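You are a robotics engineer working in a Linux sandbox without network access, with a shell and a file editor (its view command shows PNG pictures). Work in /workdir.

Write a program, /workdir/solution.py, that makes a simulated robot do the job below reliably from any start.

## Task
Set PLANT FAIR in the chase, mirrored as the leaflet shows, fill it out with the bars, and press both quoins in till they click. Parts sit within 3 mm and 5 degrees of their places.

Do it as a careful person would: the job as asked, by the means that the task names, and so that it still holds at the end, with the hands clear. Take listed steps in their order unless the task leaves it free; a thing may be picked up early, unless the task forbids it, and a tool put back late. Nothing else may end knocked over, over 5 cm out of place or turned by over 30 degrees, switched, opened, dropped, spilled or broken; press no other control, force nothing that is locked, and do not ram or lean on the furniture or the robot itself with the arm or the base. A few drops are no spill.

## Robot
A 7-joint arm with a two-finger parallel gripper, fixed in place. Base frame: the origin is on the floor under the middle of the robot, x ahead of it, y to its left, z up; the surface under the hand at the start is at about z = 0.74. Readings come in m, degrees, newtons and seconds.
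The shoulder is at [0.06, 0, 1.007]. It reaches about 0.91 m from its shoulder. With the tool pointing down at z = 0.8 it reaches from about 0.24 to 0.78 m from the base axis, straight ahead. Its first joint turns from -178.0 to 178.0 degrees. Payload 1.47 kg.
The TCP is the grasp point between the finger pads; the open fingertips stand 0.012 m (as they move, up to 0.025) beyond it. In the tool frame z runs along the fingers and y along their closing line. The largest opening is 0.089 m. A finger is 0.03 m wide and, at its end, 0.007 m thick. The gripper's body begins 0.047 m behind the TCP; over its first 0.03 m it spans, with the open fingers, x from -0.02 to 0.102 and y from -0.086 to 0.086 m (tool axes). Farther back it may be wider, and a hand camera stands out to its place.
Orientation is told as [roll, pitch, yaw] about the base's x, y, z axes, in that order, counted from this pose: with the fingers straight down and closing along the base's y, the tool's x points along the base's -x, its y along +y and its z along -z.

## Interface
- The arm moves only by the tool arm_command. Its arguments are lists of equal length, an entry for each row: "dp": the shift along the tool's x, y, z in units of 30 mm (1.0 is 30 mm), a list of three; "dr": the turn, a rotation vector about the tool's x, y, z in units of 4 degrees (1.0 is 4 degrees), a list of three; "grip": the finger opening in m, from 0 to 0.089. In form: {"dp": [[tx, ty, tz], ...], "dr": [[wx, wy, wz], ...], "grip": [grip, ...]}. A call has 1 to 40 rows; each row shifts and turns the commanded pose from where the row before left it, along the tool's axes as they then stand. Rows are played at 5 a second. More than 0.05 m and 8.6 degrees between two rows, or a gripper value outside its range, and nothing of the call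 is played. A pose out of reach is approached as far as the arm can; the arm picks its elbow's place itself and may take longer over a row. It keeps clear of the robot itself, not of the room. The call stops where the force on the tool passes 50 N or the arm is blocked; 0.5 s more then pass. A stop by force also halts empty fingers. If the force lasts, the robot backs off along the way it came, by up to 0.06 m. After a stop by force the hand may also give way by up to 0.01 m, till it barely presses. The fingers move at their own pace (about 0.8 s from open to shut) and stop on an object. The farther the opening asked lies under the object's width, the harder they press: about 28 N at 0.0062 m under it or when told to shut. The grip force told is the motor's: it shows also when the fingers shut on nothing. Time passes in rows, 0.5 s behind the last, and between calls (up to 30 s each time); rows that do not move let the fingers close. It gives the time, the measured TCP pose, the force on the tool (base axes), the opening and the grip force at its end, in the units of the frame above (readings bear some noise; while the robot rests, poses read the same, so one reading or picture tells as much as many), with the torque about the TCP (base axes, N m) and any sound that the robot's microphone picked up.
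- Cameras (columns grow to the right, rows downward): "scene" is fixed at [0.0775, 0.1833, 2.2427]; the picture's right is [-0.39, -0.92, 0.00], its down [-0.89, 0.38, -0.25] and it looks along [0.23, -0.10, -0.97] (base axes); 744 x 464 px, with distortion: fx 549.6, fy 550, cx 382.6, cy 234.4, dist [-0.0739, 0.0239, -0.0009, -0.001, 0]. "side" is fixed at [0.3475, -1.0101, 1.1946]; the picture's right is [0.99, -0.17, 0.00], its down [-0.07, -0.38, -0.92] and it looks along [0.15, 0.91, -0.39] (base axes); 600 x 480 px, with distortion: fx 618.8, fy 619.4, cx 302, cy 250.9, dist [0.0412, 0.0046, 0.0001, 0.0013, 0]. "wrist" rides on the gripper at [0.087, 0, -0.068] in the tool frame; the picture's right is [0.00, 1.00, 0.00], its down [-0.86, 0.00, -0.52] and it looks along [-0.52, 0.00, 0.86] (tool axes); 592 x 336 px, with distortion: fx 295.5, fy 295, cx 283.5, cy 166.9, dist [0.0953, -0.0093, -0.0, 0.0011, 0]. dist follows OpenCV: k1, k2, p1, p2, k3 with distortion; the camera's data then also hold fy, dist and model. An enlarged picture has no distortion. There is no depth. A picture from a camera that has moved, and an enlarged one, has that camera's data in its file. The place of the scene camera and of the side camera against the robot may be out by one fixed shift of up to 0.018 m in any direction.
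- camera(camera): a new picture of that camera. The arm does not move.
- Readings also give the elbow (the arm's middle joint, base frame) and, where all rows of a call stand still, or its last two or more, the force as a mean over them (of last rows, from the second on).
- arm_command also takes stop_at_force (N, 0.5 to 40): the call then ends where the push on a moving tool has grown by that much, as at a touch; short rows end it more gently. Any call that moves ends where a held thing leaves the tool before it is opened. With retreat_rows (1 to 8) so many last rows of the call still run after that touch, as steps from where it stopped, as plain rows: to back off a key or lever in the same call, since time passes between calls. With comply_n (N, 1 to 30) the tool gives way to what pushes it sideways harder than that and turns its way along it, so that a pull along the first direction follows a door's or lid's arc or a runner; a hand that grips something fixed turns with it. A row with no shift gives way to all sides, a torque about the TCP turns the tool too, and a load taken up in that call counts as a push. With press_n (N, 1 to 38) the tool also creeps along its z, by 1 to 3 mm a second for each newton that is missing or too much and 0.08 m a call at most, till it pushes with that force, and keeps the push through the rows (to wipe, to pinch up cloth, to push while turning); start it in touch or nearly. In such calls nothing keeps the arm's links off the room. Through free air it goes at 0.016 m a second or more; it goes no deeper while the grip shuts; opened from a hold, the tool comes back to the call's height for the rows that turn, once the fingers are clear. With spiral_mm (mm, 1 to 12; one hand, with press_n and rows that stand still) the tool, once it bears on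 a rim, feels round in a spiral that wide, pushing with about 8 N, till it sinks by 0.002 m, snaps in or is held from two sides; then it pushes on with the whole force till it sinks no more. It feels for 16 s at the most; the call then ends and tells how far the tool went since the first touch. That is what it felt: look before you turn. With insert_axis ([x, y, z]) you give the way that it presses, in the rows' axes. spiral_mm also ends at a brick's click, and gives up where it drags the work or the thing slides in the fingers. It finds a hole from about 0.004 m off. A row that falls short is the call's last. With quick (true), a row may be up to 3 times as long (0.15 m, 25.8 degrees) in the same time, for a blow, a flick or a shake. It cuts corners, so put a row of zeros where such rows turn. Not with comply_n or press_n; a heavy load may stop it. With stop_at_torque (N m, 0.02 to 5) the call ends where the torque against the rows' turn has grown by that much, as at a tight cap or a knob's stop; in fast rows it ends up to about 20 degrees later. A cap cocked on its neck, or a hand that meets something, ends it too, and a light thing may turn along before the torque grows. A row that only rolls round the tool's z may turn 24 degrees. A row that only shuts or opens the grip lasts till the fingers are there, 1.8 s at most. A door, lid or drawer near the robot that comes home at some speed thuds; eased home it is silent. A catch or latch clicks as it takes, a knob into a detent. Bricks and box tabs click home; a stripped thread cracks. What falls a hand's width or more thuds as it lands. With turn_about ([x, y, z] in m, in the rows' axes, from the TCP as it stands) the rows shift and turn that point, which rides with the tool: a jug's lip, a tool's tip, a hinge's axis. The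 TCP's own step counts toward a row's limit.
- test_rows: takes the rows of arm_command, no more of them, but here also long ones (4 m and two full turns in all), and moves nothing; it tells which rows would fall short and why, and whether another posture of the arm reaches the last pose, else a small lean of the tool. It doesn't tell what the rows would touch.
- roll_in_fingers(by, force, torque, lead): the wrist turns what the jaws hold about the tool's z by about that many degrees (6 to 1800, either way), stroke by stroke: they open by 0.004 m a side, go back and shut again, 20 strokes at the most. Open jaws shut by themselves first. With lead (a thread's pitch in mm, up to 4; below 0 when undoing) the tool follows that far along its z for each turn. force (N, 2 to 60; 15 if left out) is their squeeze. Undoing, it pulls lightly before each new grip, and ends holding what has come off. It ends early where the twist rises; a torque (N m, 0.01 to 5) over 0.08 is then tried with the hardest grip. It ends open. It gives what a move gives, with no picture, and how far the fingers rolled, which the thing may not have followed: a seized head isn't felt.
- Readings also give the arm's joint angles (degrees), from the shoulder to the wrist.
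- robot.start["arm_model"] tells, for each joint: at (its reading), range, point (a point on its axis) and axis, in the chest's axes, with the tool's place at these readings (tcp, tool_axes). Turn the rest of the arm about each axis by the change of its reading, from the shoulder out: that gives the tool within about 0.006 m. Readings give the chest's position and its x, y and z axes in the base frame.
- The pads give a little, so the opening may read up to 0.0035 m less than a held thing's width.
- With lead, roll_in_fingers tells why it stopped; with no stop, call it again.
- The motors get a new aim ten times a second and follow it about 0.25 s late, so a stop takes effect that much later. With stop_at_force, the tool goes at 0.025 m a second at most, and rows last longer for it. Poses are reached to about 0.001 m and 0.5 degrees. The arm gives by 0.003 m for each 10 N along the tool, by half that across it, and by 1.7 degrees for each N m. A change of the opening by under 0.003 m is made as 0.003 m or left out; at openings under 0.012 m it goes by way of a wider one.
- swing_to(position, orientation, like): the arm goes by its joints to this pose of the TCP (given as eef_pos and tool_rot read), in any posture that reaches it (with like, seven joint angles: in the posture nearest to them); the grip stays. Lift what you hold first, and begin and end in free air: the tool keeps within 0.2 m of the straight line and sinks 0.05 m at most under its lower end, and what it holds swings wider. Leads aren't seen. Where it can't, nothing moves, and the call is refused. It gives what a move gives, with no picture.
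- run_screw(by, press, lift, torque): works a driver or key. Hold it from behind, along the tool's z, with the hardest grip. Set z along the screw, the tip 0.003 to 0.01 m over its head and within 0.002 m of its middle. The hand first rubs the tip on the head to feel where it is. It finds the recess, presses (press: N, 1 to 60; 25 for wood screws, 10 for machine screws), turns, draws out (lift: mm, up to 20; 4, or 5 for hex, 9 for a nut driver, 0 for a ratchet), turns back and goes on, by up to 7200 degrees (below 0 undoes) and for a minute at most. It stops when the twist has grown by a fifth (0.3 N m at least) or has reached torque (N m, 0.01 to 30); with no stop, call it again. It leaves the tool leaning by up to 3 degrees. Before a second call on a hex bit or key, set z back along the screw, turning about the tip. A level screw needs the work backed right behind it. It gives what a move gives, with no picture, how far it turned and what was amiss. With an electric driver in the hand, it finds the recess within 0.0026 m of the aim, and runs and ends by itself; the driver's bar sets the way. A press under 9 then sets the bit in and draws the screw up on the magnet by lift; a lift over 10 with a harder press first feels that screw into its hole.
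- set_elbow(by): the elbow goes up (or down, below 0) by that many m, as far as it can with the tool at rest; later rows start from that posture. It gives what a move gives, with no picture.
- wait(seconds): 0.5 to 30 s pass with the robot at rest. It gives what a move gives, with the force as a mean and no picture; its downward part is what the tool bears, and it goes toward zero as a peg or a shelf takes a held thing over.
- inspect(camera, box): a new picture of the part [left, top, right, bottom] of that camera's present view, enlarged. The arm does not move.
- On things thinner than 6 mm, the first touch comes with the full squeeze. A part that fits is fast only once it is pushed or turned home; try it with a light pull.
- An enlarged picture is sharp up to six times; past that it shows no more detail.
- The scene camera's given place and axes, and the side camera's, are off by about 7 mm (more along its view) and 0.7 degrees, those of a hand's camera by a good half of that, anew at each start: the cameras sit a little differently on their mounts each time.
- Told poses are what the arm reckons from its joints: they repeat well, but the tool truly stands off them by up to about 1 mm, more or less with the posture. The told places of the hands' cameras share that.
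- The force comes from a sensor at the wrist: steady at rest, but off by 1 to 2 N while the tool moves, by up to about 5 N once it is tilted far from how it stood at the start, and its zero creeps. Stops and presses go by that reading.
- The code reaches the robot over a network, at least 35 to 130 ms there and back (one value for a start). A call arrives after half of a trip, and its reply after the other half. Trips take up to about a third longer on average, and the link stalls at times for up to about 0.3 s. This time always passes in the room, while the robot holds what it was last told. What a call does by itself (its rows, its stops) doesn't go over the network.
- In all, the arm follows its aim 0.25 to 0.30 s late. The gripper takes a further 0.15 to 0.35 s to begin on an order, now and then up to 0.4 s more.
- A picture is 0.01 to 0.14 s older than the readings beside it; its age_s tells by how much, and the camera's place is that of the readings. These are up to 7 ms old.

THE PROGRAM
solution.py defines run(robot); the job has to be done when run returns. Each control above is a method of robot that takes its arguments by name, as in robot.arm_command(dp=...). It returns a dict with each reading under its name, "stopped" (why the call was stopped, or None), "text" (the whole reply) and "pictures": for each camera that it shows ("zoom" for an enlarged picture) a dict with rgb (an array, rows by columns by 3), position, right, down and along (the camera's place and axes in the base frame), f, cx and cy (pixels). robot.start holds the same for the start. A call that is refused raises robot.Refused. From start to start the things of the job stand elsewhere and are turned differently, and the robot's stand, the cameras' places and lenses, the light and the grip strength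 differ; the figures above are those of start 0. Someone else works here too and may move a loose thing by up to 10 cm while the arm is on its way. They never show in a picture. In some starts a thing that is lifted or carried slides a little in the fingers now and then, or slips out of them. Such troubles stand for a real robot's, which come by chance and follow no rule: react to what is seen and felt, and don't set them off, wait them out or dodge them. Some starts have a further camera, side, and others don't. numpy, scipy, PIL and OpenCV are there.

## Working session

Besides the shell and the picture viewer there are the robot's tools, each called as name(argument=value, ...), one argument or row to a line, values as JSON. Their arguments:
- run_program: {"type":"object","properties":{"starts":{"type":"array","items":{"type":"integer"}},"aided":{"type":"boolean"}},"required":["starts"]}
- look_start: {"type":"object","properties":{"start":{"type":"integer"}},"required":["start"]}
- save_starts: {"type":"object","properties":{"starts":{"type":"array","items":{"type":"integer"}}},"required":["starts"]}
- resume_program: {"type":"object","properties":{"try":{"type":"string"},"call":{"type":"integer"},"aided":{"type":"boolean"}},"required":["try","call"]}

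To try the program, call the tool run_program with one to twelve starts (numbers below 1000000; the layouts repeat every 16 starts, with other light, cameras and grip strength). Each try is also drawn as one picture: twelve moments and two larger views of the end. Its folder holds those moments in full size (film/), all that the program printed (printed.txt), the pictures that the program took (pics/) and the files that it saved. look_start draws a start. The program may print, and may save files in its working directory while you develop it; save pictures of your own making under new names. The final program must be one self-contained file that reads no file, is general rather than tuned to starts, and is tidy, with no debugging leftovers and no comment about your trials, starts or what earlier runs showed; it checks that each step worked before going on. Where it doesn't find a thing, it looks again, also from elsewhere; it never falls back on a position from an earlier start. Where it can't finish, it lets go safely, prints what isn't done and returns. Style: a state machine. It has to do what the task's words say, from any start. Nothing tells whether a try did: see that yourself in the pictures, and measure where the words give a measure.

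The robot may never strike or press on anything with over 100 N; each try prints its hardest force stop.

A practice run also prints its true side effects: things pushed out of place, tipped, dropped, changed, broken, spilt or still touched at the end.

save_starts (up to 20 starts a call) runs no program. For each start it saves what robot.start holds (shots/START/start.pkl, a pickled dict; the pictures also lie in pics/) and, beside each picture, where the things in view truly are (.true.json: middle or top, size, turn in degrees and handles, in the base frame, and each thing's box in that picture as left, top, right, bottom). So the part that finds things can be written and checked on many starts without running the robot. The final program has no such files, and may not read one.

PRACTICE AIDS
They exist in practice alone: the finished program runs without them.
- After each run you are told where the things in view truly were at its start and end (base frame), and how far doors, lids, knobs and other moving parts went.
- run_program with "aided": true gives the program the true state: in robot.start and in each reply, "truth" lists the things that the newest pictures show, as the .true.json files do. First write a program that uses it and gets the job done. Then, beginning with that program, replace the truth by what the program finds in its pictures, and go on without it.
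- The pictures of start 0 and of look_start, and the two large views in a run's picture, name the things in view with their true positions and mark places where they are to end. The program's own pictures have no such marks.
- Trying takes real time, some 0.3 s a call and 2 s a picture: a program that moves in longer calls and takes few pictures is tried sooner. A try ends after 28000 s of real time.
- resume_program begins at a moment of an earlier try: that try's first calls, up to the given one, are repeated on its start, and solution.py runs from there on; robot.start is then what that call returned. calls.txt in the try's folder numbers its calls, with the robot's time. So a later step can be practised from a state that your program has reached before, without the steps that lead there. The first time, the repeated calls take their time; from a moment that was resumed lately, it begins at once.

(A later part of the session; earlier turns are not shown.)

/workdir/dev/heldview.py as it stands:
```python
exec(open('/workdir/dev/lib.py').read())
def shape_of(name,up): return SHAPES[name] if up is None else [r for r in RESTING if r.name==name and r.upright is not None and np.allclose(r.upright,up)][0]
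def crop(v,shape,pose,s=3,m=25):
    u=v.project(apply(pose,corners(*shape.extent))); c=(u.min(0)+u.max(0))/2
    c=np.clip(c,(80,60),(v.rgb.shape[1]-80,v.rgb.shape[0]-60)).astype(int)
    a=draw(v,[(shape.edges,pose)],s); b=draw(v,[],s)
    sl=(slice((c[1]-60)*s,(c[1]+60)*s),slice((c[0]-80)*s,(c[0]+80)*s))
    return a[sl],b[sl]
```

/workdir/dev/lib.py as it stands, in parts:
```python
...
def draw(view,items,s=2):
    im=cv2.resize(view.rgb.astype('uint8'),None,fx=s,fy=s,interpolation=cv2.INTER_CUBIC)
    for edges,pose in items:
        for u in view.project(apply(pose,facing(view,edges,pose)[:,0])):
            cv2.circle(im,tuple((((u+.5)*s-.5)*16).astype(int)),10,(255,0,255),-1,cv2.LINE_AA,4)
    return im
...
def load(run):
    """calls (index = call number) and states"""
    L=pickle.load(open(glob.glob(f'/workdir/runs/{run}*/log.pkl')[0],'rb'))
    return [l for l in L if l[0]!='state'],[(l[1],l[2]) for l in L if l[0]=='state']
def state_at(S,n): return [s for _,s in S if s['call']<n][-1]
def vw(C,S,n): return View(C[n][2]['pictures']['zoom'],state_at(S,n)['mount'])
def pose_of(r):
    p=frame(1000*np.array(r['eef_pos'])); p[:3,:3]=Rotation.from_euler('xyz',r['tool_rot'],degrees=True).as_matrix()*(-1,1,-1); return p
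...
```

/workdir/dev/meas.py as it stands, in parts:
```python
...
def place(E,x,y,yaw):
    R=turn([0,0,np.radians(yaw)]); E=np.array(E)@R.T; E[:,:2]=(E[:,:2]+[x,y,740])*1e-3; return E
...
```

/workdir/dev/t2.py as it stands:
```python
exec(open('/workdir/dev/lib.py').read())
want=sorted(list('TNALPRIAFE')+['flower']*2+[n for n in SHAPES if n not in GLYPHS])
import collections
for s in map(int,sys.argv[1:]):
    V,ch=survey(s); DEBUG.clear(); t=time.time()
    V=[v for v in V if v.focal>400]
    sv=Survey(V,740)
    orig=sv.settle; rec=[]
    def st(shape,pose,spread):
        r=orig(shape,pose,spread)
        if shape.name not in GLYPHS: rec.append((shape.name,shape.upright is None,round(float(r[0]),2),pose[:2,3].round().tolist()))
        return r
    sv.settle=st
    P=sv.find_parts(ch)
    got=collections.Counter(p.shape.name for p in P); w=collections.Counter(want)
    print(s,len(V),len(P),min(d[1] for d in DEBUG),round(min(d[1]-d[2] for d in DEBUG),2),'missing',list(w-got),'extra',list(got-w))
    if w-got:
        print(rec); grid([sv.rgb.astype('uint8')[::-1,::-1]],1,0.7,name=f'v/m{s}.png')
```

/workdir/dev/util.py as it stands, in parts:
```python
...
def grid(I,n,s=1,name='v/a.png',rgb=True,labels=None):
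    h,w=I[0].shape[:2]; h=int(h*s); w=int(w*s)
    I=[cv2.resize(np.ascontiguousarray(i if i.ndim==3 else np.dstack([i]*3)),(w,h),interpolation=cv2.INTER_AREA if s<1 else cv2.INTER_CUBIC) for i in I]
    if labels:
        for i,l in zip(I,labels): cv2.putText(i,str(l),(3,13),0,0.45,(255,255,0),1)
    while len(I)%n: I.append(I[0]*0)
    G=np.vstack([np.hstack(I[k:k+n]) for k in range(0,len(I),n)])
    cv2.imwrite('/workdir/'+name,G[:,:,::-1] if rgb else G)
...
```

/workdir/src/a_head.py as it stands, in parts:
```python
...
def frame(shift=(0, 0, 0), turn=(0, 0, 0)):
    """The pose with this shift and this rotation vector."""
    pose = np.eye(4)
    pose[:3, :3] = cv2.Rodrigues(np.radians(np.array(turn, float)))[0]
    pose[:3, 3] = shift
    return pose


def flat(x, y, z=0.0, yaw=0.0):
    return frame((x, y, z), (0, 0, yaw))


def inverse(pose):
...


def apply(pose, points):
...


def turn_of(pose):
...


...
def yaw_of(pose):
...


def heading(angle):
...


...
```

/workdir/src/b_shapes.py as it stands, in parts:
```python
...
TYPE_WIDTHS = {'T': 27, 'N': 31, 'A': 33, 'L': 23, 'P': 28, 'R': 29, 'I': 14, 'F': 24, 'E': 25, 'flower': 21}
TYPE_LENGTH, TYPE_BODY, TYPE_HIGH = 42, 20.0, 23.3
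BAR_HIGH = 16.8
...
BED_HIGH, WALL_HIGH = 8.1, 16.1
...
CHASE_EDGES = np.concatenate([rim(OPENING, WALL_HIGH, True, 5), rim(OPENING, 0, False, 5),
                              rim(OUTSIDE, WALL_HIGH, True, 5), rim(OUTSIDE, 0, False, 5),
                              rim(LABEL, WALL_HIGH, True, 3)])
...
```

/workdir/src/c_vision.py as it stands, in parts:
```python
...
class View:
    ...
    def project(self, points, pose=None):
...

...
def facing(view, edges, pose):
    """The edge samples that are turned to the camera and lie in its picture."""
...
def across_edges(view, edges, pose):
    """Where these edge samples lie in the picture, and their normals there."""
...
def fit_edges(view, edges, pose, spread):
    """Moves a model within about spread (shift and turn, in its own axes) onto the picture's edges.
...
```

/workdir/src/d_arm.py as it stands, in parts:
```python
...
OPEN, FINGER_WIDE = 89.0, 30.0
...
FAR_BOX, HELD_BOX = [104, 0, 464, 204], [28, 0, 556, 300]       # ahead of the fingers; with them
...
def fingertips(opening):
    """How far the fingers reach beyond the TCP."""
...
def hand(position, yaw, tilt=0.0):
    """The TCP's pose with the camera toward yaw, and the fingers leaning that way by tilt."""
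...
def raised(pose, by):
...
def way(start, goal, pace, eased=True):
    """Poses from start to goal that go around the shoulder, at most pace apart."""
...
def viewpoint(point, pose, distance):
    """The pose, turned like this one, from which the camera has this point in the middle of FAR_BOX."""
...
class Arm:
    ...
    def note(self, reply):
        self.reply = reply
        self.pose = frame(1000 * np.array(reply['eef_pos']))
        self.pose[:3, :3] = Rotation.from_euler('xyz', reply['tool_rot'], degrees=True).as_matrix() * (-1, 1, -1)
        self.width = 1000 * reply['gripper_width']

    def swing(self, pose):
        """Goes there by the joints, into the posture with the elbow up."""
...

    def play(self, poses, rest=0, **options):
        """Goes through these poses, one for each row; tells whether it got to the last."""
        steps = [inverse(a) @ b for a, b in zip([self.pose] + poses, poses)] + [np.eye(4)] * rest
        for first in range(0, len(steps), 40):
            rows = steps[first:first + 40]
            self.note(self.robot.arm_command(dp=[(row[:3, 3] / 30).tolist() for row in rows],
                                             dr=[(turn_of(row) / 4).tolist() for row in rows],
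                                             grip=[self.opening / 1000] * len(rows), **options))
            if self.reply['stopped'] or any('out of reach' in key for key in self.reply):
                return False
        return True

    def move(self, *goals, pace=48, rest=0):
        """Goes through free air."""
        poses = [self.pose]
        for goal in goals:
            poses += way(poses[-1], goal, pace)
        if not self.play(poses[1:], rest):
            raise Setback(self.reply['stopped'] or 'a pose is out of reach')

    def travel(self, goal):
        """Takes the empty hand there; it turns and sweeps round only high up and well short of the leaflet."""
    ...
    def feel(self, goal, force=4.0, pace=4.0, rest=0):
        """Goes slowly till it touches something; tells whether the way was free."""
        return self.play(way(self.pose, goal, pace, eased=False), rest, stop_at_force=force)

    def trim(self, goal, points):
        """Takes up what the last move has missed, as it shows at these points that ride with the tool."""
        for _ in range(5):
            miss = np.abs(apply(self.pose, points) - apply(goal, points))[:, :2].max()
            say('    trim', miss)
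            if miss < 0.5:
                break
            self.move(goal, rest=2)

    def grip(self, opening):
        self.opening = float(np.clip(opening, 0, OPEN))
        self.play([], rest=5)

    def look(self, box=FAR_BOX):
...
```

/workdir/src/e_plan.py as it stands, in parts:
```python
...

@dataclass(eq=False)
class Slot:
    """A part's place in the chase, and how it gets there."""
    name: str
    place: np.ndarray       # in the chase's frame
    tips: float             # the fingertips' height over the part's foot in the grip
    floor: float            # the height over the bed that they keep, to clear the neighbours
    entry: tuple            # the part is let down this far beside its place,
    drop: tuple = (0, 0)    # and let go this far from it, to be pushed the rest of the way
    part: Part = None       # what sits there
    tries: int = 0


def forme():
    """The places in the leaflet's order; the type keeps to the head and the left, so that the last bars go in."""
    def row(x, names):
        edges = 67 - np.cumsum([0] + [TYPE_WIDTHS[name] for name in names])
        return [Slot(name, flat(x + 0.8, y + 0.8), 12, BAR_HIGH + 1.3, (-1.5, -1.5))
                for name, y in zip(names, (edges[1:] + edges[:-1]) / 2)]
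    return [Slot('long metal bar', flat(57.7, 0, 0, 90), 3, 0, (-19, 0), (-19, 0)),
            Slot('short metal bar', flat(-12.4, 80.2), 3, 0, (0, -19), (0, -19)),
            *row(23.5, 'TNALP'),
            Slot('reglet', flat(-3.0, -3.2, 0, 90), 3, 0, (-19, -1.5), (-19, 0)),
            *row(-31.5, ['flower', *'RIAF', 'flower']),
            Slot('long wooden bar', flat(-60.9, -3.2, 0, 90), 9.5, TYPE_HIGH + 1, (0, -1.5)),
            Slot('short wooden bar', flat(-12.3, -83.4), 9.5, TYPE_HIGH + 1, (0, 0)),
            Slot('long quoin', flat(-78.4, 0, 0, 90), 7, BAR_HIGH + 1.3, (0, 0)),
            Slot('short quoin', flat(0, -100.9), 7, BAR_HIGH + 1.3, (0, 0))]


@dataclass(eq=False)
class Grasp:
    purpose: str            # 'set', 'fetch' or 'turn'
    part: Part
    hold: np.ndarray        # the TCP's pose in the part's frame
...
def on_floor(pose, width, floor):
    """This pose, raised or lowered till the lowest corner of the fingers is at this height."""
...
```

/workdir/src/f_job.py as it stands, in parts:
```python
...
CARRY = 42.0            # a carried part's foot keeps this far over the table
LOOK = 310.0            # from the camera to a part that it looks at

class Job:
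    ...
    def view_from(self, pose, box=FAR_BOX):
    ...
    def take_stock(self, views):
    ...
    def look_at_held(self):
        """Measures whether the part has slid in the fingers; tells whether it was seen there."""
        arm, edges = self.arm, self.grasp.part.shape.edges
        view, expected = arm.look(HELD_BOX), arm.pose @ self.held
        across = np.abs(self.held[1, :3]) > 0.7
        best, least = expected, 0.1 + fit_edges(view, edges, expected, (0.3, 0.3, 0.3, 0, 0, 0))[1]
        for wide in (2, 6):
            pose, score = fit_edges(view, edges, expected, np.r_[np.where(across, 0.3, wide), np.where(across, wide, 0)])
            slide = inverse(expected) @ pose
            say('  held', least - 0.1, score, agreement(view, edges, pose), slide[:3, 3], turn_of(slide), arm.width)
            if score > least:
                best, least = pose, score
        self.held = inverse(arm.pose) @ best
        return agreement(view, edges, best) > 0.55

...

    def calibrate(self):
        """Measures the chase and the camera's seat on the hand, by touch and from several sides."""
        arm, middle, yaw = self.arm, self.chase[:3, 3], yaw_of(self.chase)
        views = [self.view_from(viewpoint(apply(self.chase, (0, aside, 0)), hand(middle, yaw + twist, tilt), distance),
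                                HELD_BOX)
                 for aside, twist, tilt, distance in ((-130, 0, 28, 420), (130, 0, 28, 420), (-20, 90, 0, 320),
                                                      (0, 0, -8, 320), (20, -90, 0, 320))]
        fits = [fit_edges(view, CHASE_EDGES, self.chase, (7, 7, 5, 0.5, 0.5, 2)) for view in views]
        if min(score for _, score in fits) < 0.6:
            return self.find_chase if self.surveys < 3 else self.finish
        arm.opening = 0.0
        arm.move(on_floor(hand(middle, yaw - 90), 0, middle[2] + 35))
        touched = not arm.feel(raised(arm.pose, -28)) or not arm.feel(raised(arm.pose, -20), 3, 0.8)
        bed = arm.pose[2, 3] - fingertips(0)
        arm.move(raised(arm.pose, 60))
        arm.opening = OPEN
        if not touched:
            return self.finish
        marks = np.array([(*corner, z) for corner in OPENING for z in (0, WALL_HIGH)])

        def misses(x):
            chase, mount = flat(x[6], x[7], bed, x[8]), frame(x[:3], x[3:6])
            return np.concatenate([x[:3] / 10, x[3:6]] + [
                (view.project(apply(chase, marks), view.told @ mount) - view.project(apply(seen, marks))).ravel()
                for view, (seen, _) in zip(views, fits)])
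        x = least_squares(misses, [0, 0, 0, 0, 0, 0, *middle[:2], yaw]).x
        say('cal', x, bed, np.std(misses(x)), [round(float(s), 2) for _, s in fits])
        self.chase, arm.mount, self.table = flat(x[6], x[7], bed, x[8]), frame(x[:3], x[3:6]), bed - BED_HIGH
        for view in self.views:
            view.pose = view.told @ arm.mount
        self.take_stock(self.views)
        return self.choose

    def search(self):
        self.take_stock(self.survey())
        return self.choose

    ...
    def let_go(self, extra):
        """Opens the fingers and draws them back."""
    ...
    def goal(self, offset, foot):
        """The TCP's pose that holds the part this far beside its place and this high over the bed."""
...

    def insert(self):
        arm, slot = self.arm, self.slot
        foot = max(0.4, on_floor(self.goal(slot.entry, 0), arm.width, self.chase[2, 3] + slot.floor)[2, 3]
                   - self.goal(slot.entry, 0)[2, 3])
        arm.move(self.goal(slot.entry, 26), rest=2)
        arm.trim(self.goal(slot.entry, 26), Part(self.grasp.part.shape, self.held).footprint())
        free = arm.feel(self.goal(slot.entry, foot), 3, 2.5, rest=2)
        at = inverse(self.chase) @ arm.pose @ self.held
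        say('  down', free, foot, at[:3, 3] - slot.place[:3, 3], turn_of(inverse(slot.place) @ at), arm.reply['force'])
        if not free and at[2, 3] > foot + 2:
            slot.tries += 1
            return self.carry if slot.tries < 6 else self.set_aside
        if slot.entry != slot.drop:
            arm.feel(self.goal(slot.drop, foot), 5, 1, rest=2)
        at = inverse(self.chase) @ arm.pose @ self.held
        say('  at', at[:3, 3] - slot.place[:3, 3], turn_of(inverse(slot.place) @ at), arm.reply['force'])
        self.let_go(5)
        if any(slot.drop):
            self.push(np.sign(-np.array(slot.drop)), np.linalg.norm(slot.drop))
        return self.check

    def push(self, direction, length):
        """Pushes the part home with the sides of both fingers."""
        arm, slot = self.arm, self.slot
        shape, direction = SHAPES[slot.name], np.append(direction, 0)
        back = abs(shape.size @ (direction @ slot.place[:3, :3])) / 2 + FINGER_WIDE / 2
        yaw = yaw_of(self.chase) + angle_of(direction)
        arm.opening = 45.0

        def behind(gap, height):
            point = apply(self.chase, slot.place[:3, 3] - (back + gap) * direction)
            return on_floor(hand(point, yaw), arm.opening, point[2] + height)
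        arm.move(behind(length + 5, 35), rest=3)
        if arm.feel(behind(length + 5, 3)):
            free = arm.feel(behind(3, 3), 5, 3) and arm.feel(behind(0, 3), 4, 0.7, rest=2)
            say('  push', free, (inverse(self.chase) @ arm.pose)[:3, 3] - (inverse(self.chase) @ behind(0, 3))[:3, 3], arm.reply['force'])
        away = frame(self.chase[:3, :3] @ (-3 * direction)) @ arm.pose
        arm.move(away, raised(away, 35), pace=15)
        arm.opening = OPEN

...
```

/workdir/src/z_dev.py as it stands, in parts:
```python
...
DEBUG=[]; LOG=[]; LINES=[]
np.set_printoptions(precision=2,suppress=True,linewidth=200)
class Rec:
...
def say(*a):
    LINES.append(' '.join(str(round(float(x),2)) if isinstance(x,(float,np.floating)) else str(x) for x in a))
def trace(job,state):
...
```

View /workdir/v/a.png

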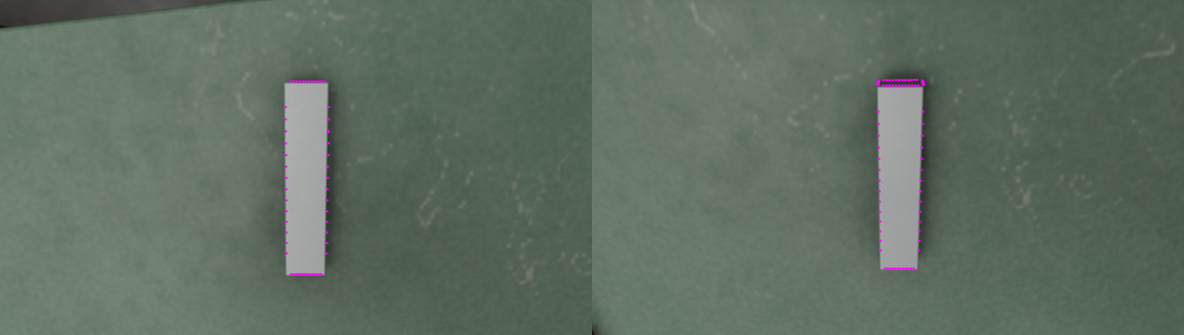

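```bash
cd /workdir; python3 - <<'E'
exec(open('/workdir/dev/lib.py').read())
C,S=load('012')
cmd=None
for n in range(1,len(C)):
    k,a,r=C[n]
    if k=='inspect': continue
    p=pose_of(r)
    if k=='swing_to':
        cmd=pose_of({'eef_pos':a['position'],'tool_rot':a['orientation']}); want=cmd
    else:
        want=last.copy()
        for dp,dr in zip(a['dp'],a['dr']):
            st=frame(30*np.array(dp),4*np.array(dr)); want=want@st; cmd=cmd@st
    if 40<n<60 or 86<n<114: print(n,k[:5],len(a.get('dp',[])),a.get('stop_at_force',''),'move',(want[:3,3]-last[:3,3]).round(1),'miss',(p[:3,3]-want[:3,3]).round(1),turn_of(p@inverse(want)).round(1),'vs cmd',(p[:3,3]-cmd[:3,3]).round(1),turn_of(p@inverse(cmd)).round(1),'STOP' if r['stopped'] else '',r['moment'])
    last=p
E
```

```text
41 swing 0  move [-164.4   -2.1   19.8] miss [-0.1  0.9 -0.2] [-0.   0.2 -0. ] vs cmd [-0.1  0.9 -0.2] [-0.   0.2 -0. ]  [-0.07, 0.05, 0.0]
42 arm_c 4  move [-48.    1.6   0.2] miss [ 0.4 -0.8  0.2] [-0.1 -0.2 -0. ] vs cmd [0.3 0.1 0.2] [-0.1  0.  -0.1]  [-0.03, 0.04, -0.01]
44 arm_c 7  move [  -3.5   -7.  -171.9] miss [-0.3 -0.1 -0.1] [-0.1 -0.2  0.2] vs cmd [-0.1 -0.2  0.1] [-0.2 -0.1  0.1]  [-0.08, -0.02, 0.0]
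45 arm_c 10 4.0 move [  0.3   0.1 -29.9] miss [-0.3  0.1  0.2] [-0.   0.2 -0.3] vs cmd [-0.3 -0.2  0.3] [-0.2  0.1 -0.2]  [-0.06, 0.03, 0.0]
46 arm_c 5  move [0. 0. 0.] miss [-0.1  0.   0.1] [-0. -0. -0.] vs cmd [-0.4 -0.2  0.4] [-0.2  0.1 -0.2]  [0.04, -0.02, 0.04]
48 arm_c 4  move [-0.  0. 42.] miss [ 0.5 -0.1 -0.2] [-0.  0. -0.] vs cmd [ 0.1 -0.2  0.2] [-0.2  0.1 -0.2]  [0.01, 0.04, 0.0]
49 arm_c 15  move [255.5  30.9   0.2] miss [0.2 1.4 0.4] [ 0.1 -0.1  0.4] vs cmd [0.5 0.2 0.1] [-0.1 -0.   0.1]  [-0.05, 0.05, 0.0]
51 arm_c 3  move [-0.2 -1.4 -8.3] miss [-0.1 -0.5  0.1] [ 0.2 -0.1 -0.1] vs cmd [ 0.4 -0.3  0.2] [ 0.1 -0.1 -0. ]  [-0.09, -0.03, 0.0]
52 arm_c 13 3 move [  0.1   0.5 -25.7] miss [-0.5 -0.   0.6] [-0.3  0.  -0.1] vs cmd [-0.  -0.2  0.8] [-0.2 -0.1 -0.1]  [-0.05, 0.05, 0.01]
53 arm_c 5  move [0. 0. 0.] miss [0.  0.  0.1] [-0.  0. -0.] vs cmd [-0.  -0.2  0.9] [-0.2 -0.1 -0.1]  [-0.08, 0.06, 0.01]
54 arm_c 3  move [ 0.1  0.2 35. ] miss [-0.2 -0.   0.2] [-0.  0. -0.] vs cmd [-0.3 -0.2  1.1] [-0.2 -0.1 -0.1]  [-0.07, 0.02, 0.0]
55 arm_c 17  move [-32.1 -16.7  -6. ] miss [ 0.3 -0.5  0.3] [0.2 0.2 0.1] vs cmd [-0.  -0.6  1.4] [ 0.   0.1 -0.1]  [-0.07, 0.06, 0.0]
56 arm_c 9 4.0 move [ -0.3   0.5 -32.3] miss [ 0.5 -0.5 -0.4] [0.2 0.2 0.1] vs cmd [ 0.5 -1.1  1. ] [ 0.2  0.3 -0. ]  [-0.07, 0.04, 0.01]
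57 arm_c 7 5 move [20.5  0.5  0.4] miss [0.3 0.8 0.3] [-0.4 -0.2  0.1] vs cmd [ 0.8 -0.4  1.2] [-0.2  0.1  0. ]  [-0.06, -0.02, 0.0]
58 arm_c 6 4 move [ 2.7 -0.8 -0.3] miss [-0.9 -0.2  0.3] [ 0.1 -0.3  0.1] vs cmd [-0.1 -0.6  1.5] [-0.1 -0.2  0.1]  [-0.07, 0.06, 0.0]
59 arm_c 4  move [-3. -0. 35.] miss [0.2 0.3 0.2] [ 0.  -0.1  0. ] vs cmd [ 0.  -0.3  1.7] [-0.1 -0.3  0.1]  [-0.08, -0.03, -0.01]
88 arm_c 4  move [ 0. -0. 42.] miss [ 0.4 -0.1  0.1] [ 0. -0.  0.] vs cmd [-0.2  0.   0.3] [-0.  -0.1  0.2]  [0.0, 0.0, 0.01]
89 arm_c 29  move [103.8 528.1  -0.1] miss [ 0.6 -0.5 -0.6] [-0.1  0.  -0.3] vs cmd [-1.2 -0.2 -0.3] [-0.1 -0.1 -0.2]  [0.0, 0.01, 0.0]
91 arm_c 3  move [-0.6  0.5 -7.3] miss [0.2 0.3 0. ] [-0.1 -0.   0.2] vs cmd [-1.   0.  -0.3] [-0.2 -0.1 -0. ]  [-0.06, 0.01, 0.01]
92 arm_c 13 3 move [ -0.2  -0.3 -25.6] miss [ 1.2  1.  16.3] [-0.1 -0.1  0.2] vs cmd [ 0.2  0.9 16. ] [-0.3 -0.2  0.2] STOP [-0.05, -0.06, 0.0]
93 arm_c 2  move [ 0.   0.  17.2] miss [-1.2 -1.3  0.1] [-0. -0. -0.] vs cmd [-1.1 -0.3 16.1] [-0.3 -0.2  0.2]  [-0.05, -0.01, 0.01]
94 arm_c 5  move [ 0.   0.3 -0.1] miss [0.3 1.  0.3] [-0.1 -0.   0.2] vs cmd [-0.8  0.7 16.4] [-0.4 -0.2  0.3]  [-0.03, 0.01, 0.0]
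96 arm_c 3  move [-0.3 -1.  -8.2] miss [-0.3 -0.7 -0.2] [ 0.4 -0.  -0.3] vs cmd [-1.1 -0.1 16.2] [-0.  -0.2 -0. ]  [-0.06, -0.01, 0.01]
97 arm_c 3  move [0.3 0.7 0.2] miss [ 0.1  0.7 -0.2] [-0.1  0.1  0.2] vs cmd [-1.   0.5 16. ] [-0.1 -0.1  0.1]  [-0.05, 0.01, 0.01]
98 arm_c 3  move [-0.1 -0.7  0.2] miss [-0.3 -0.5  0.3] [-0.1  0.1  0.2] vs cmd [-1.3  0.  16.4] [-0.2 -0.   0.3]  [-0.05, 0.01, 0.01]
99 arm_c 3  move [ 0.3  0.5 -0.3] miss [ 0.2 -0.1 -0.2] [ 0.4 -0.  -0.3] vs cmd [-1.1 -0.1 16.1] [ 0.2 -0.  -0.1]  [-0.01, -0.03, 0.01]
100 arm_c 13 3 move [ -0.2   0.1 -25.4] miss [ 1.3  0.6 16.3] [ 0.  -0.3  0.3] vs cmd [ 0.2  0.5 32.4] [ 0.2 -0.3  0.2] STOP [-0.02, -0.02, 0.01]
101 arm_c 2  move [ 0.   0.  17.2] miss [-0.5 -0.4  0.3] [ 0. -0.  0.] vs cmd [-0.4  0.1 32.7] [ 0.2 -0.3  0.2]  [-0.04, -0.02, 0.01]
102 arm_c 5  move [-0.8 -0.2 -0.3] miss [-0.  -0.5 -0.6] [ 0.   0.2 -0.2] vs cmd [-0.4 -0.5 32.1] [ 0.2 -0.1 -0. ]  [-0.05, 0.07, 0.01]
104 arm_c 3  move [ 0.   0.5 -7.3] miss [-0.   0.8  0.2] [ 0.   0.2 -0.2] vs cmd [-0.4  0.3 32.3] [ 0.2  0.1 -0.3]  [-0.06, 0.02, 0.01]
105 arm_c 3  move [ 0.  -0.8 -0.2] miss [-0.3 -0.2  0. ] [ 0.  -0.3  0.3] vs cmd [-0.8  0.1 32.3] [ 0.2 -0.2 -0. ]  [-0.06, 0.02, 0.01]
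106 arm_c 13 3 move [  0.3   0.2 -25.6] miss [-0.4 -0.1 13.9] [ 0.  -0.2  0.3] vs cmd [-1.1  0.  46.2] [ 0.2 -0.4  0.2] STOP [-0.05, -0.01, 0.01]
107 arm_c 2  move [-0.   0.  19.6] miss [ 0.5 -0.2  0.7] [0.1 0.3 0. ] vs cmd [-0.7 -0.2 46.9] [ 0.3 -0.1  0.2]  [-0.03, 0.01, 0.0]
108 arm_c 5  move [-0.1  0.3 -0.7] miss [ 0.2 -0.2  0.2] [ 0.   0.1 -0.2] vs cmd [-0.5 -0.5 47.1] [ 0.3 -0.   0. ]  [-0.03, 0.02, 0.01]
110 arm_c 3  move [-0.2  0.2 -8.1] miss [-0.3  0.1 -0.2] [ 0.  -0.2  0.3] vs cmd [-0.9 -0.4 46.9] [ 0.3 -0.2  0.3]  [-0.06, 0.02, 0.01]
111 arm_c 13 3 move [  0.3  -0.1 -25.4] miss [-0.2 -0.8 14.3] [ 0.  -0.2  0.3] vs cmd [-1.  -1.1 61.2] [ 0.3 -0.4  0.5] STOP [-0.04, 0.02, 0.0]
112 arm_c 2  move [-0.   0.  19.2] miss [0.6 1.  0.7] [ 0.1  0.3 -0.4] vs cmd [-0.5 -0.2 61.9] [ 0.4 -0.1  0.1]  [-0.03, -0.02, 0.01]
113 arm_c 29  move [-105.3 -526.3   -0.7] miss [ 0.4 -0.2  2. ] [-0.2 -0.3  0.2] vs cmd [ 1.  -0.6 60.1] [ 0.2 -0.4  0.3]  [-0.07, 0.02, 0.01]
```

```bash
cd /workdir; python3 - <<'E'
exec(open('/workdir/dev/heldview.py').read())
C,S=load('012')
I=[]
for n in (50,90,95,103,109):
    st=state_at(S,n); g=st['grasp']; v=vw(C,S,n); sh=shape_of(g[1],g[2]); tool=pose_of(C[n-1][2])
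    ch,s=fit_edges(v,CHASE_EDGES,st['chase'],(1,1,0,0,0,0.3)); d=inverse(st['chase'])@ch
    ch2,s2=fit_edges(v,CHASE_EDGES,st['chase'],(1,1,1,0,0,0.3)); d2=inverse(st['chase'])@ch2
    print(n,round(s,2),d[:3,3],round(yaw_of(d),2),round(s2,2),d2[:3,3],round(yaw_of(d2),2))
    I.append(draw(v,[(sh.edges,tool@st['held']),(CHASE_EDGES,st['chase'])],2))
grid([I[0],I[4]],1,1)
E
```

```text
50 0.68 [-0.02 -0.54  0.  ] -0.03 0.7 [ 0.02 -0.52  0.18] 0.04
90 0.57 [-1.24  0.27  0.  ] 0.1 0.57 [-1.1   0.19  0.2 ] 0.08
95 0.57 [-1.91  0.33  0.  ] 0.32 0.57 [-1.24  0.29  0.31] 0.12
103 0.58 [-1.39  0.38  0.  ] 0.17 0.58 [-1.05  0.31  0.24] 0.09
109 0.57 [-1.06  0.04  0.  ] 0.15 0.58 [-0.85  0.01  0.13] 0.12
```

View /workdir/v/a.png

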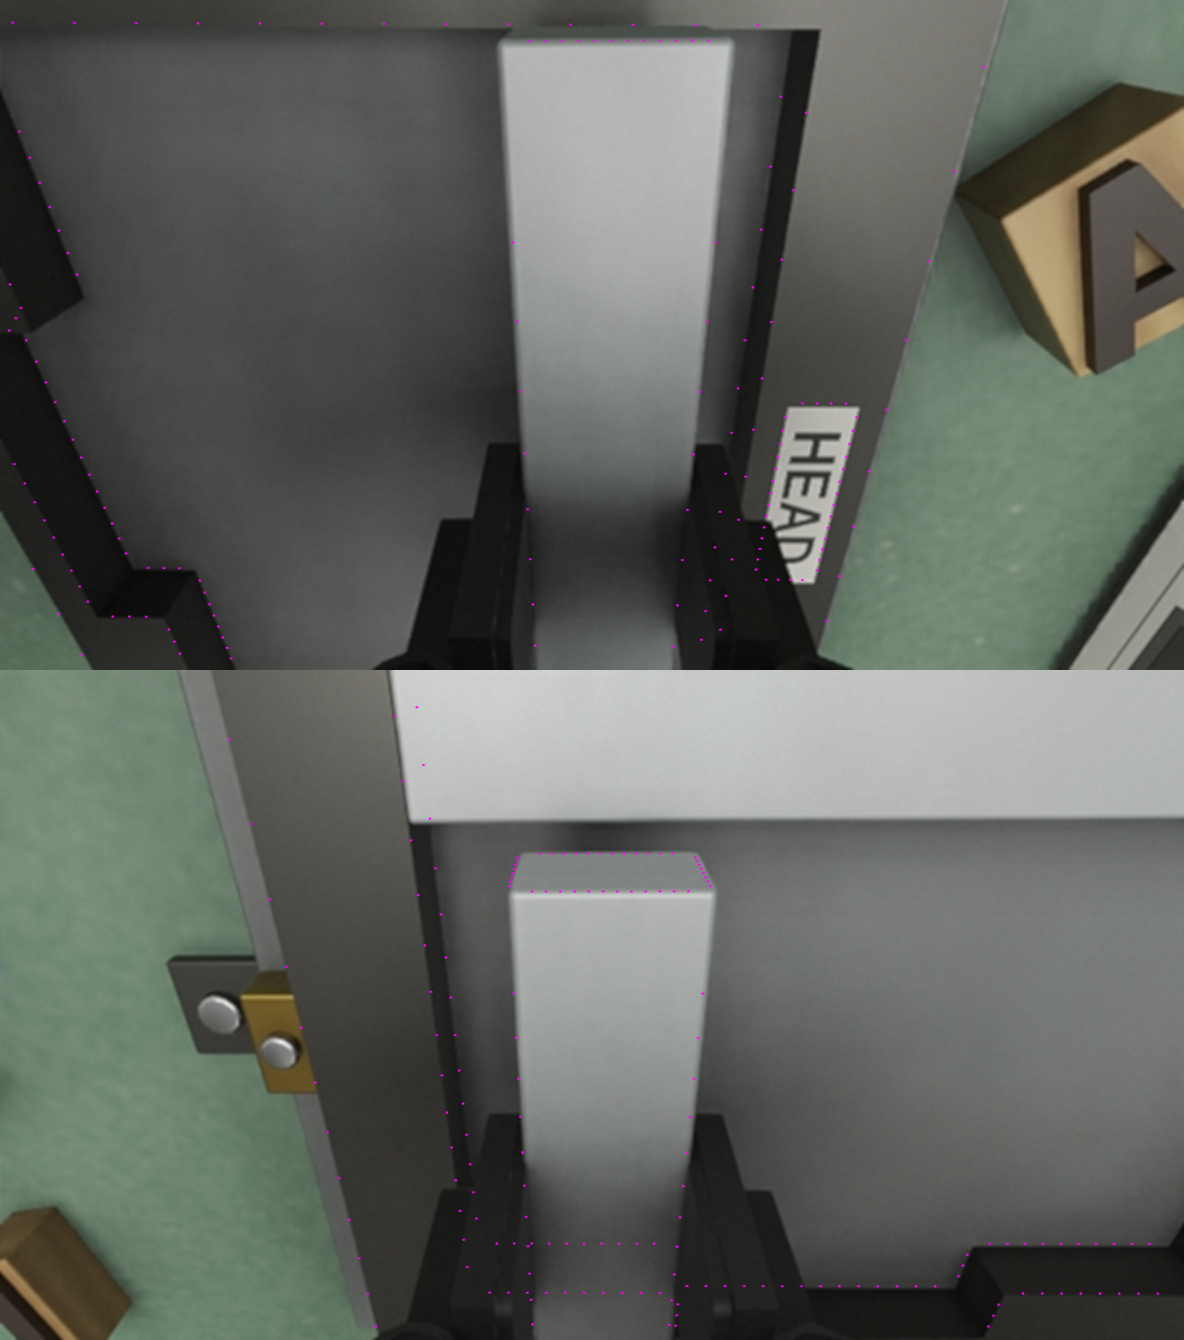

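```bash
cd /workdir; cat > dev/ed.py <<'E'
def sub(path,old,new,count=1):
    path='/workdir/src/'+path
    s=open(path).read(); assert old in s,(path,old); open(path,'w').write(s.replace(old,new,count))
def between(path,a,b,new):
    path='/workdir/src/'+path
    s=open(path).read(); i=s.index(a); j=s.index(b,i) if b else len(s); open(path,'w').write(s[:i]+new+s[j:])
E
python3 - <<'E'
exec(open('dev/ed.py').read())
sub('c_vision.py','''@dataclass(eq=False)
class Part:''','''def resect(views, chase, spread):
    """The camera's seat on the hand and the chase's pose that agree best with these views; None if one fails."""
    marks = []
    for view in views:
        pose, score = fit_edges(view, CHASE_EDGES, chase, spread)
        say('  resect', score)
        if score < 0.5:
            return None
        seen = facing(view, CHASE_EDGES, pose)
        marks.append((view, seen[:, 0], *across_edges(view, seen, pose)))

    def poses(x):
        return frame(x[:3], x[3:6]), chase @ flat(x[6], x[7], 0, x[8])

    def misses(x):
        mount, pose = poses(x)
        return np.concatenate([np.sum((view.project(apply(pose, points), view.told @ mount) - pixels) * normals, axis=1)
                               for view, points, pixels, normals in marks])
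    x = least_squares(misses, np.zeros(9)).x
    say('cal', x[:6], poses(x)[1][:3, 3], yaw_of(poses(x)[1]), np.std(misses(x)))
    return poses(x)


@dataclass(eq=False)
class Part:''')
between('f_job.py','    def calibrate(self):','    def search(self):','''    def calibrate(self):
        """Measures the chase and the camera's seat on the hand, by touch and from several sides."""
        arm, middle, yaw = self.arm, self.chase[:3, 3], yaw_of(self.chase)
        far, near = [], []
        for aside, twist, tilt, distance in ((-130, 0, 28, 420), (130, 0, 28, 420), (-20, 90, 0, 320), (20, -90, 0, 320)):
            arm.swing(viewpoint(apply(self.chase, (0, aside, 0)), hand(middle, yaw + twist, tilt), distance))
            far.append(arm.look(HELD_BOX))
        arm.opening = 0.0
        arm.move(on_floor(hand(middle, yaw - 90), 0, middle[2] + 35))
        touched = not arm.feel(raised(arm.pose, -28)) or not arm.feel(raised(arm.pose, -20), 3, 0.8)
        middle = np.append(middle[:2], arm.pose[2, 3] - fingertips(0))
        arm.move(raised(arm.pose, 40))
        for twist in (-90, 0, 90):
            near.append(self.view_from(on_floor(hand(middle + 15 * heading(yaw + twist), yaw + twist), 0, middle[2] + 40),
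                                       HELD_BOX))
        arm.opening = OPEN
        chase = flat(*middle, yaw)
        for views, spread in ((far, (7, 7, 5, 0.5, 0.5, 2)), (far + near, (1, 1, 0.7, 0.2, 0.2, 0.3))):
            found = resect(views, chase, spread)
            if not (touched and found):
                return self.find_chase if self.surveys < 3 else self.finish
            arm.mount, chase = found
            for view in far + near + self.views:
                view.pose = view.told @ arm.mount
        self.chase, self.table = chase, middle[2] - BED_HIGH
        self.take_stock(self.views)
        return self.choose

''')
between('d_arm.py','    def trim(self','    def grip(self','')
between('d_arm.py','    def play(self','    def move(self','''    def play(self, poses, rest=0, **options):
        """Goes through these poses, one for each row; tells whether it got to the last.

        The arm ends each move a little off its aim, so over short moves the aim is taken as a running mean.
        """
        poses = [self.aim] + poses
        steps = [inverse(a) @ b for a, b in zip(poses, poses[1:])] + [np.eye(4)] * rest
        for first in range(0, len(steps), 40):
            rows = steps[first:first + 40]
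            self.note(self.robot.arm_command(dp=[(row[:3, 3] / 30).tolist() for row in rows],
                                             dr=[(turn_of(row) / 4).tolist() for row in rows],
                                             grip=[self.opening / 1000] * len(rows), **options))
            if self.reply['stopped'] or any('out of reach' in key for key in self.reply):
                return False
        miss = inverse(poses[-1]) @ self.pose
        if sum(np.linalg.norm(step[:3, 3]) for step in steps) < 60 and np.linalg.norm(miss[:3, 3]) < 2.5:
            self.aim = poses[-1] @ frame(0.4 * miss[:3, 3], 0.4 * turn_of(miss)) if len(poses) > 1 else poses[0]
        return True

''')
sub('d_arm.py',"        self.width = 1000","        self.aim = self.pose\n        self.width = 1000")
sub('d_arm.py',"poses = [self.pose]\n","poses = [self.aim]\n")
sub('d_arm.py',"way(self.pose, goal, pace, eased=False)","way(self.aim, goal, pace, eased=False)")
between('e_plan.py','@dataclass(eq=False)\nclass Slot','@dataclass(eq=False)\nclass Grasp','''@dataclass(eq=False)
class Slot:
    """A part's place in the chase, and how it gets there."""
    name: str
    place: np.ndarray       # in the chase's frame
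    tips: float             # the fingertips' height over the part's foot in the grip
    floor: float            # the height over the bed that they keep, to clear the neighbours
    entry: tuple = (0, 0)   # the part is let down this far beside its place,
    sill: float = 0         # goes sideways with its foot at least this high,
    drop: tuple = (0, 0)    # and is let go this far from its place, to be pushed the rest of the way
    part: Part = None       # what sits there
    tries: int = 0


def forme():
    """The places in the leaflet's order; the type keeps to the head and the left, so that the last bars go in."""
    over_bars, over_type = BAR_HIGH + 1.3, TYPE_HIGH + 1

    def row(x, names):
        edges = 67 - np.cumsum([0] + [TYPE_WIDTHS[name] for name in names])
        return [Slot(name, flat(x + 0.8, y + 0.6), 12, over_bars, (-2, -2))
                for name, y in zip(names, (edges[1:] + edges[:-1]) / 2)]
    return [Slot('long metal bar', flat(57.85, 0, 0, 90), 3, 0, (-19, 0), drop=(-19, 0)),
            Slot('short metal bar', flat(-12.4, 80.3), 3, 0, (0, -19), drop=(0, -19)),
            *row(23.5, 'TNALP'),
            Slot('reglet', flat(-3.1, -3.4, 0, 90), 3, 0, (-19, -2), drop=(-19, 0)),
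            *row(-31.5, ['flower', *'RIAF', 'flower']),
            Slot('long wooden bar', flat(-60.1, -3.4, 0, 90), 9.5, over_type, (-2.5, -2), 18.5),
            Slot('short wooden bar', flat(-12.3, -82.8), 9.5, over_type, (0, -2.5), 18.5),
            Slot('long quoin', flat(-78.0, 0, 0, 90), 7, over_bars),
            Slot('short quoin', flat(0, -100.6), 7, over_bars)]


''')
between('f_job.py','    def insert(self):','    def push(self','''    def insert(self):
        """Lets the part down, trying a little to each side if it catches, and lets go of it."""
        arm, slot = self.arm, self.slot
        level = self.goal(slot.entry, 0)
        foot = max(0.4, (on_floor(level, arm.width, self.chase[2, 3] + slot.floor) - level)[2, 3])
        sill = max(foot, slot.sill)
        for shift in RETRIES:
            entry = np.add(slot.entry, shift)
            arm.move(self.goal(entry, 26), rest=2)
            free = arm.feel(self.goal(entry, sill), 3, 2.5, rest=2)
            at = inverse(self.chase) @ arm.pose @ self.held
            say('  down', free, foot, at[:3, 3] - slot.place[:3, 3], turn_of(inverse(slot.place) @ at), arm.reply['force'])
            if at[2, 3] < sill + 1.5:
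                break
        else:
            return self.set_aside
        if slot.entry != slot.drop:
            arm.feel(self.goal(slot.drop, sill), 5, 1, rest=2)
        if sill > foot:
            arm.feel(self.goal(slot.drop, foot), 3, 1, rest=2)
        at = inverse(self.chase) @ arm.pose @ self.held
        say('  at', at[:3, 3] - slot.place[:3, 3], turn_of(inverse(slot.place) @ at), arm.reply['force'], bool(arm.reply['stopped']))
        self.let_go(5)
        if any(slot.drop):
            self.push(np.sign(-np.array(slot.drop)), np.linalg.norm(slot.drop))
        return self.check

''')
sub('f_job.py','''LOOK = 310.0 ''','''RETRIES = ((0, 0), (-0.8, -0.8), (0.8, 0.8), (-0.8, 0.8), (0.8, -0.8), (-1.6, -1.6), (1.6, 1.6))
LOOK = 310.0 ''')
sub('f_job.py','''        across = np.abs(self.held[1, :3]) > 0.7
''','''        across = np.abs(self.held[1, :3]) > 0.7
        say('  chase', [(round(s, 2), (inverse(self.chase) @ p)[:2, 3], round(yaw_of(inverse(self.chase) @ p), 2)) for p, s in [fit_edges(view, CHASE_EDGES, self.chase, (0.7, 0.7, 0, 0, 0, 0.2))]])
''')
sub('z_dev.py',"LINES.append(' '.join(","LINES.append(' '.join(")
sub('z_dev.py',"np.set_printoptions(precision=2,suppress=True,linewidth=200)","np.set_printoptions(precision=2,suppress=True,linewidth=200,legacy='1.25' if np.__version__[0]=='2' else False)")
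E
./build.sh; python3 -c "import numpy;print(numpy.__version__)"
```

```text
1204 solution.py
2.3.5
```

run_program(
  starts=[1],
)

```text
start 1: the program ran to its end; ended at 753 s after 462 calls; force stops 0; side effects: none; picture: runs/013_start1/film.png
truly, at the start (base frame, m): long metal bar middle [0.382, -0.039, 0.749], turned 67.0 degrees; short metal bar middle [0.552, -0.53, 0.749], turned 84.0 degrees; red reglet middle [0.501, -0.178, 0.749], turned -12.0 degrees; short wooden bar middle [0.701, -0.213, 0.749], turned -128.0 degrees; long wooden bar middle [0.742, -0.353, 0.749], turned -92.0 degrees; wood type t block middle [0.347, 0.147, 0.752], turned 77.0 degrees; wood type n block middle [0.441, 0.303, 0.752], turned -77.0 degrees; wood type a block middle [0.74, 0.046, 0.752], turned 39.0 degrees; wood type l block middle [0.531, 0.34, 0.752], turned -109.0 degrees; wood type p block middle [0.435, 0.411, 0.752], turned -8.0 degrees; flower ornament middle [0.783, 0.363, 0.752], turned -158.0 degrees; wood type r block middle [0.376, 0.332, 0.752], turned -150.0 degrees; wood type i block middle [0.52, 0.204, 0.752], turned -80.0 degrees; wood type a block middle [0.568, 0.503, 0.752], turned -136.0 degrees; wood type f block middle [0.597, 0.22, 0.752], turned 134.0 degrees; flower ornament middle [0.438, 0.121, 0.752], turned -67.0 degrees
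truly, at the end (base frame, m): long metal bar middle [0.663, -0.01, 0.757], turned 90.0 degrees; short metal bar middle [0.593, 0.07, 0.757], turned 180.0 degrees; red reglet middle [0.602, -0.013, 0.757], turned 90.0 degrees; short wooden bar middle [0.593, -0.094, 0.757], turned 0.0 degrees; long wooden bar middle [0.544, -0.013, 0.757], turned -90.0 degrees; wood type t block middle [0.629, 0.044, 0.76], turned -90.0 degrees; wood type n block middle [0.629, 0.015, 0.76], turned -90.0 degrees; wood type a block middle [0.629, -0.017, 0.76], turned -90.0 degrees; wood type l block middle [0.629, -0.045, 0.76], turned -90.0 degrees; wood type p block middle [0.629, -0.07, 0.76], turned -90.0 degrees; flower ornament middle [0.574, -0.074, 0.76], turned 90.0 degrees; wood type r block middle [0.574, 0.022, 0.76], turned -90.0 degrees; wood type i block middle [0.574, 0.001, 0.76], turned -90.0 degrees; wood type a block middle [0.574, -0.023, 0.76], turned -90.0 degrees; wood type f block middle [0.574, -0.052, 0.76], turned -90.0 degrees; flower ornament middle [0.574, 0.047, 0.76], turned -90.0 degrees
Not done: long quoin, short quoin
```

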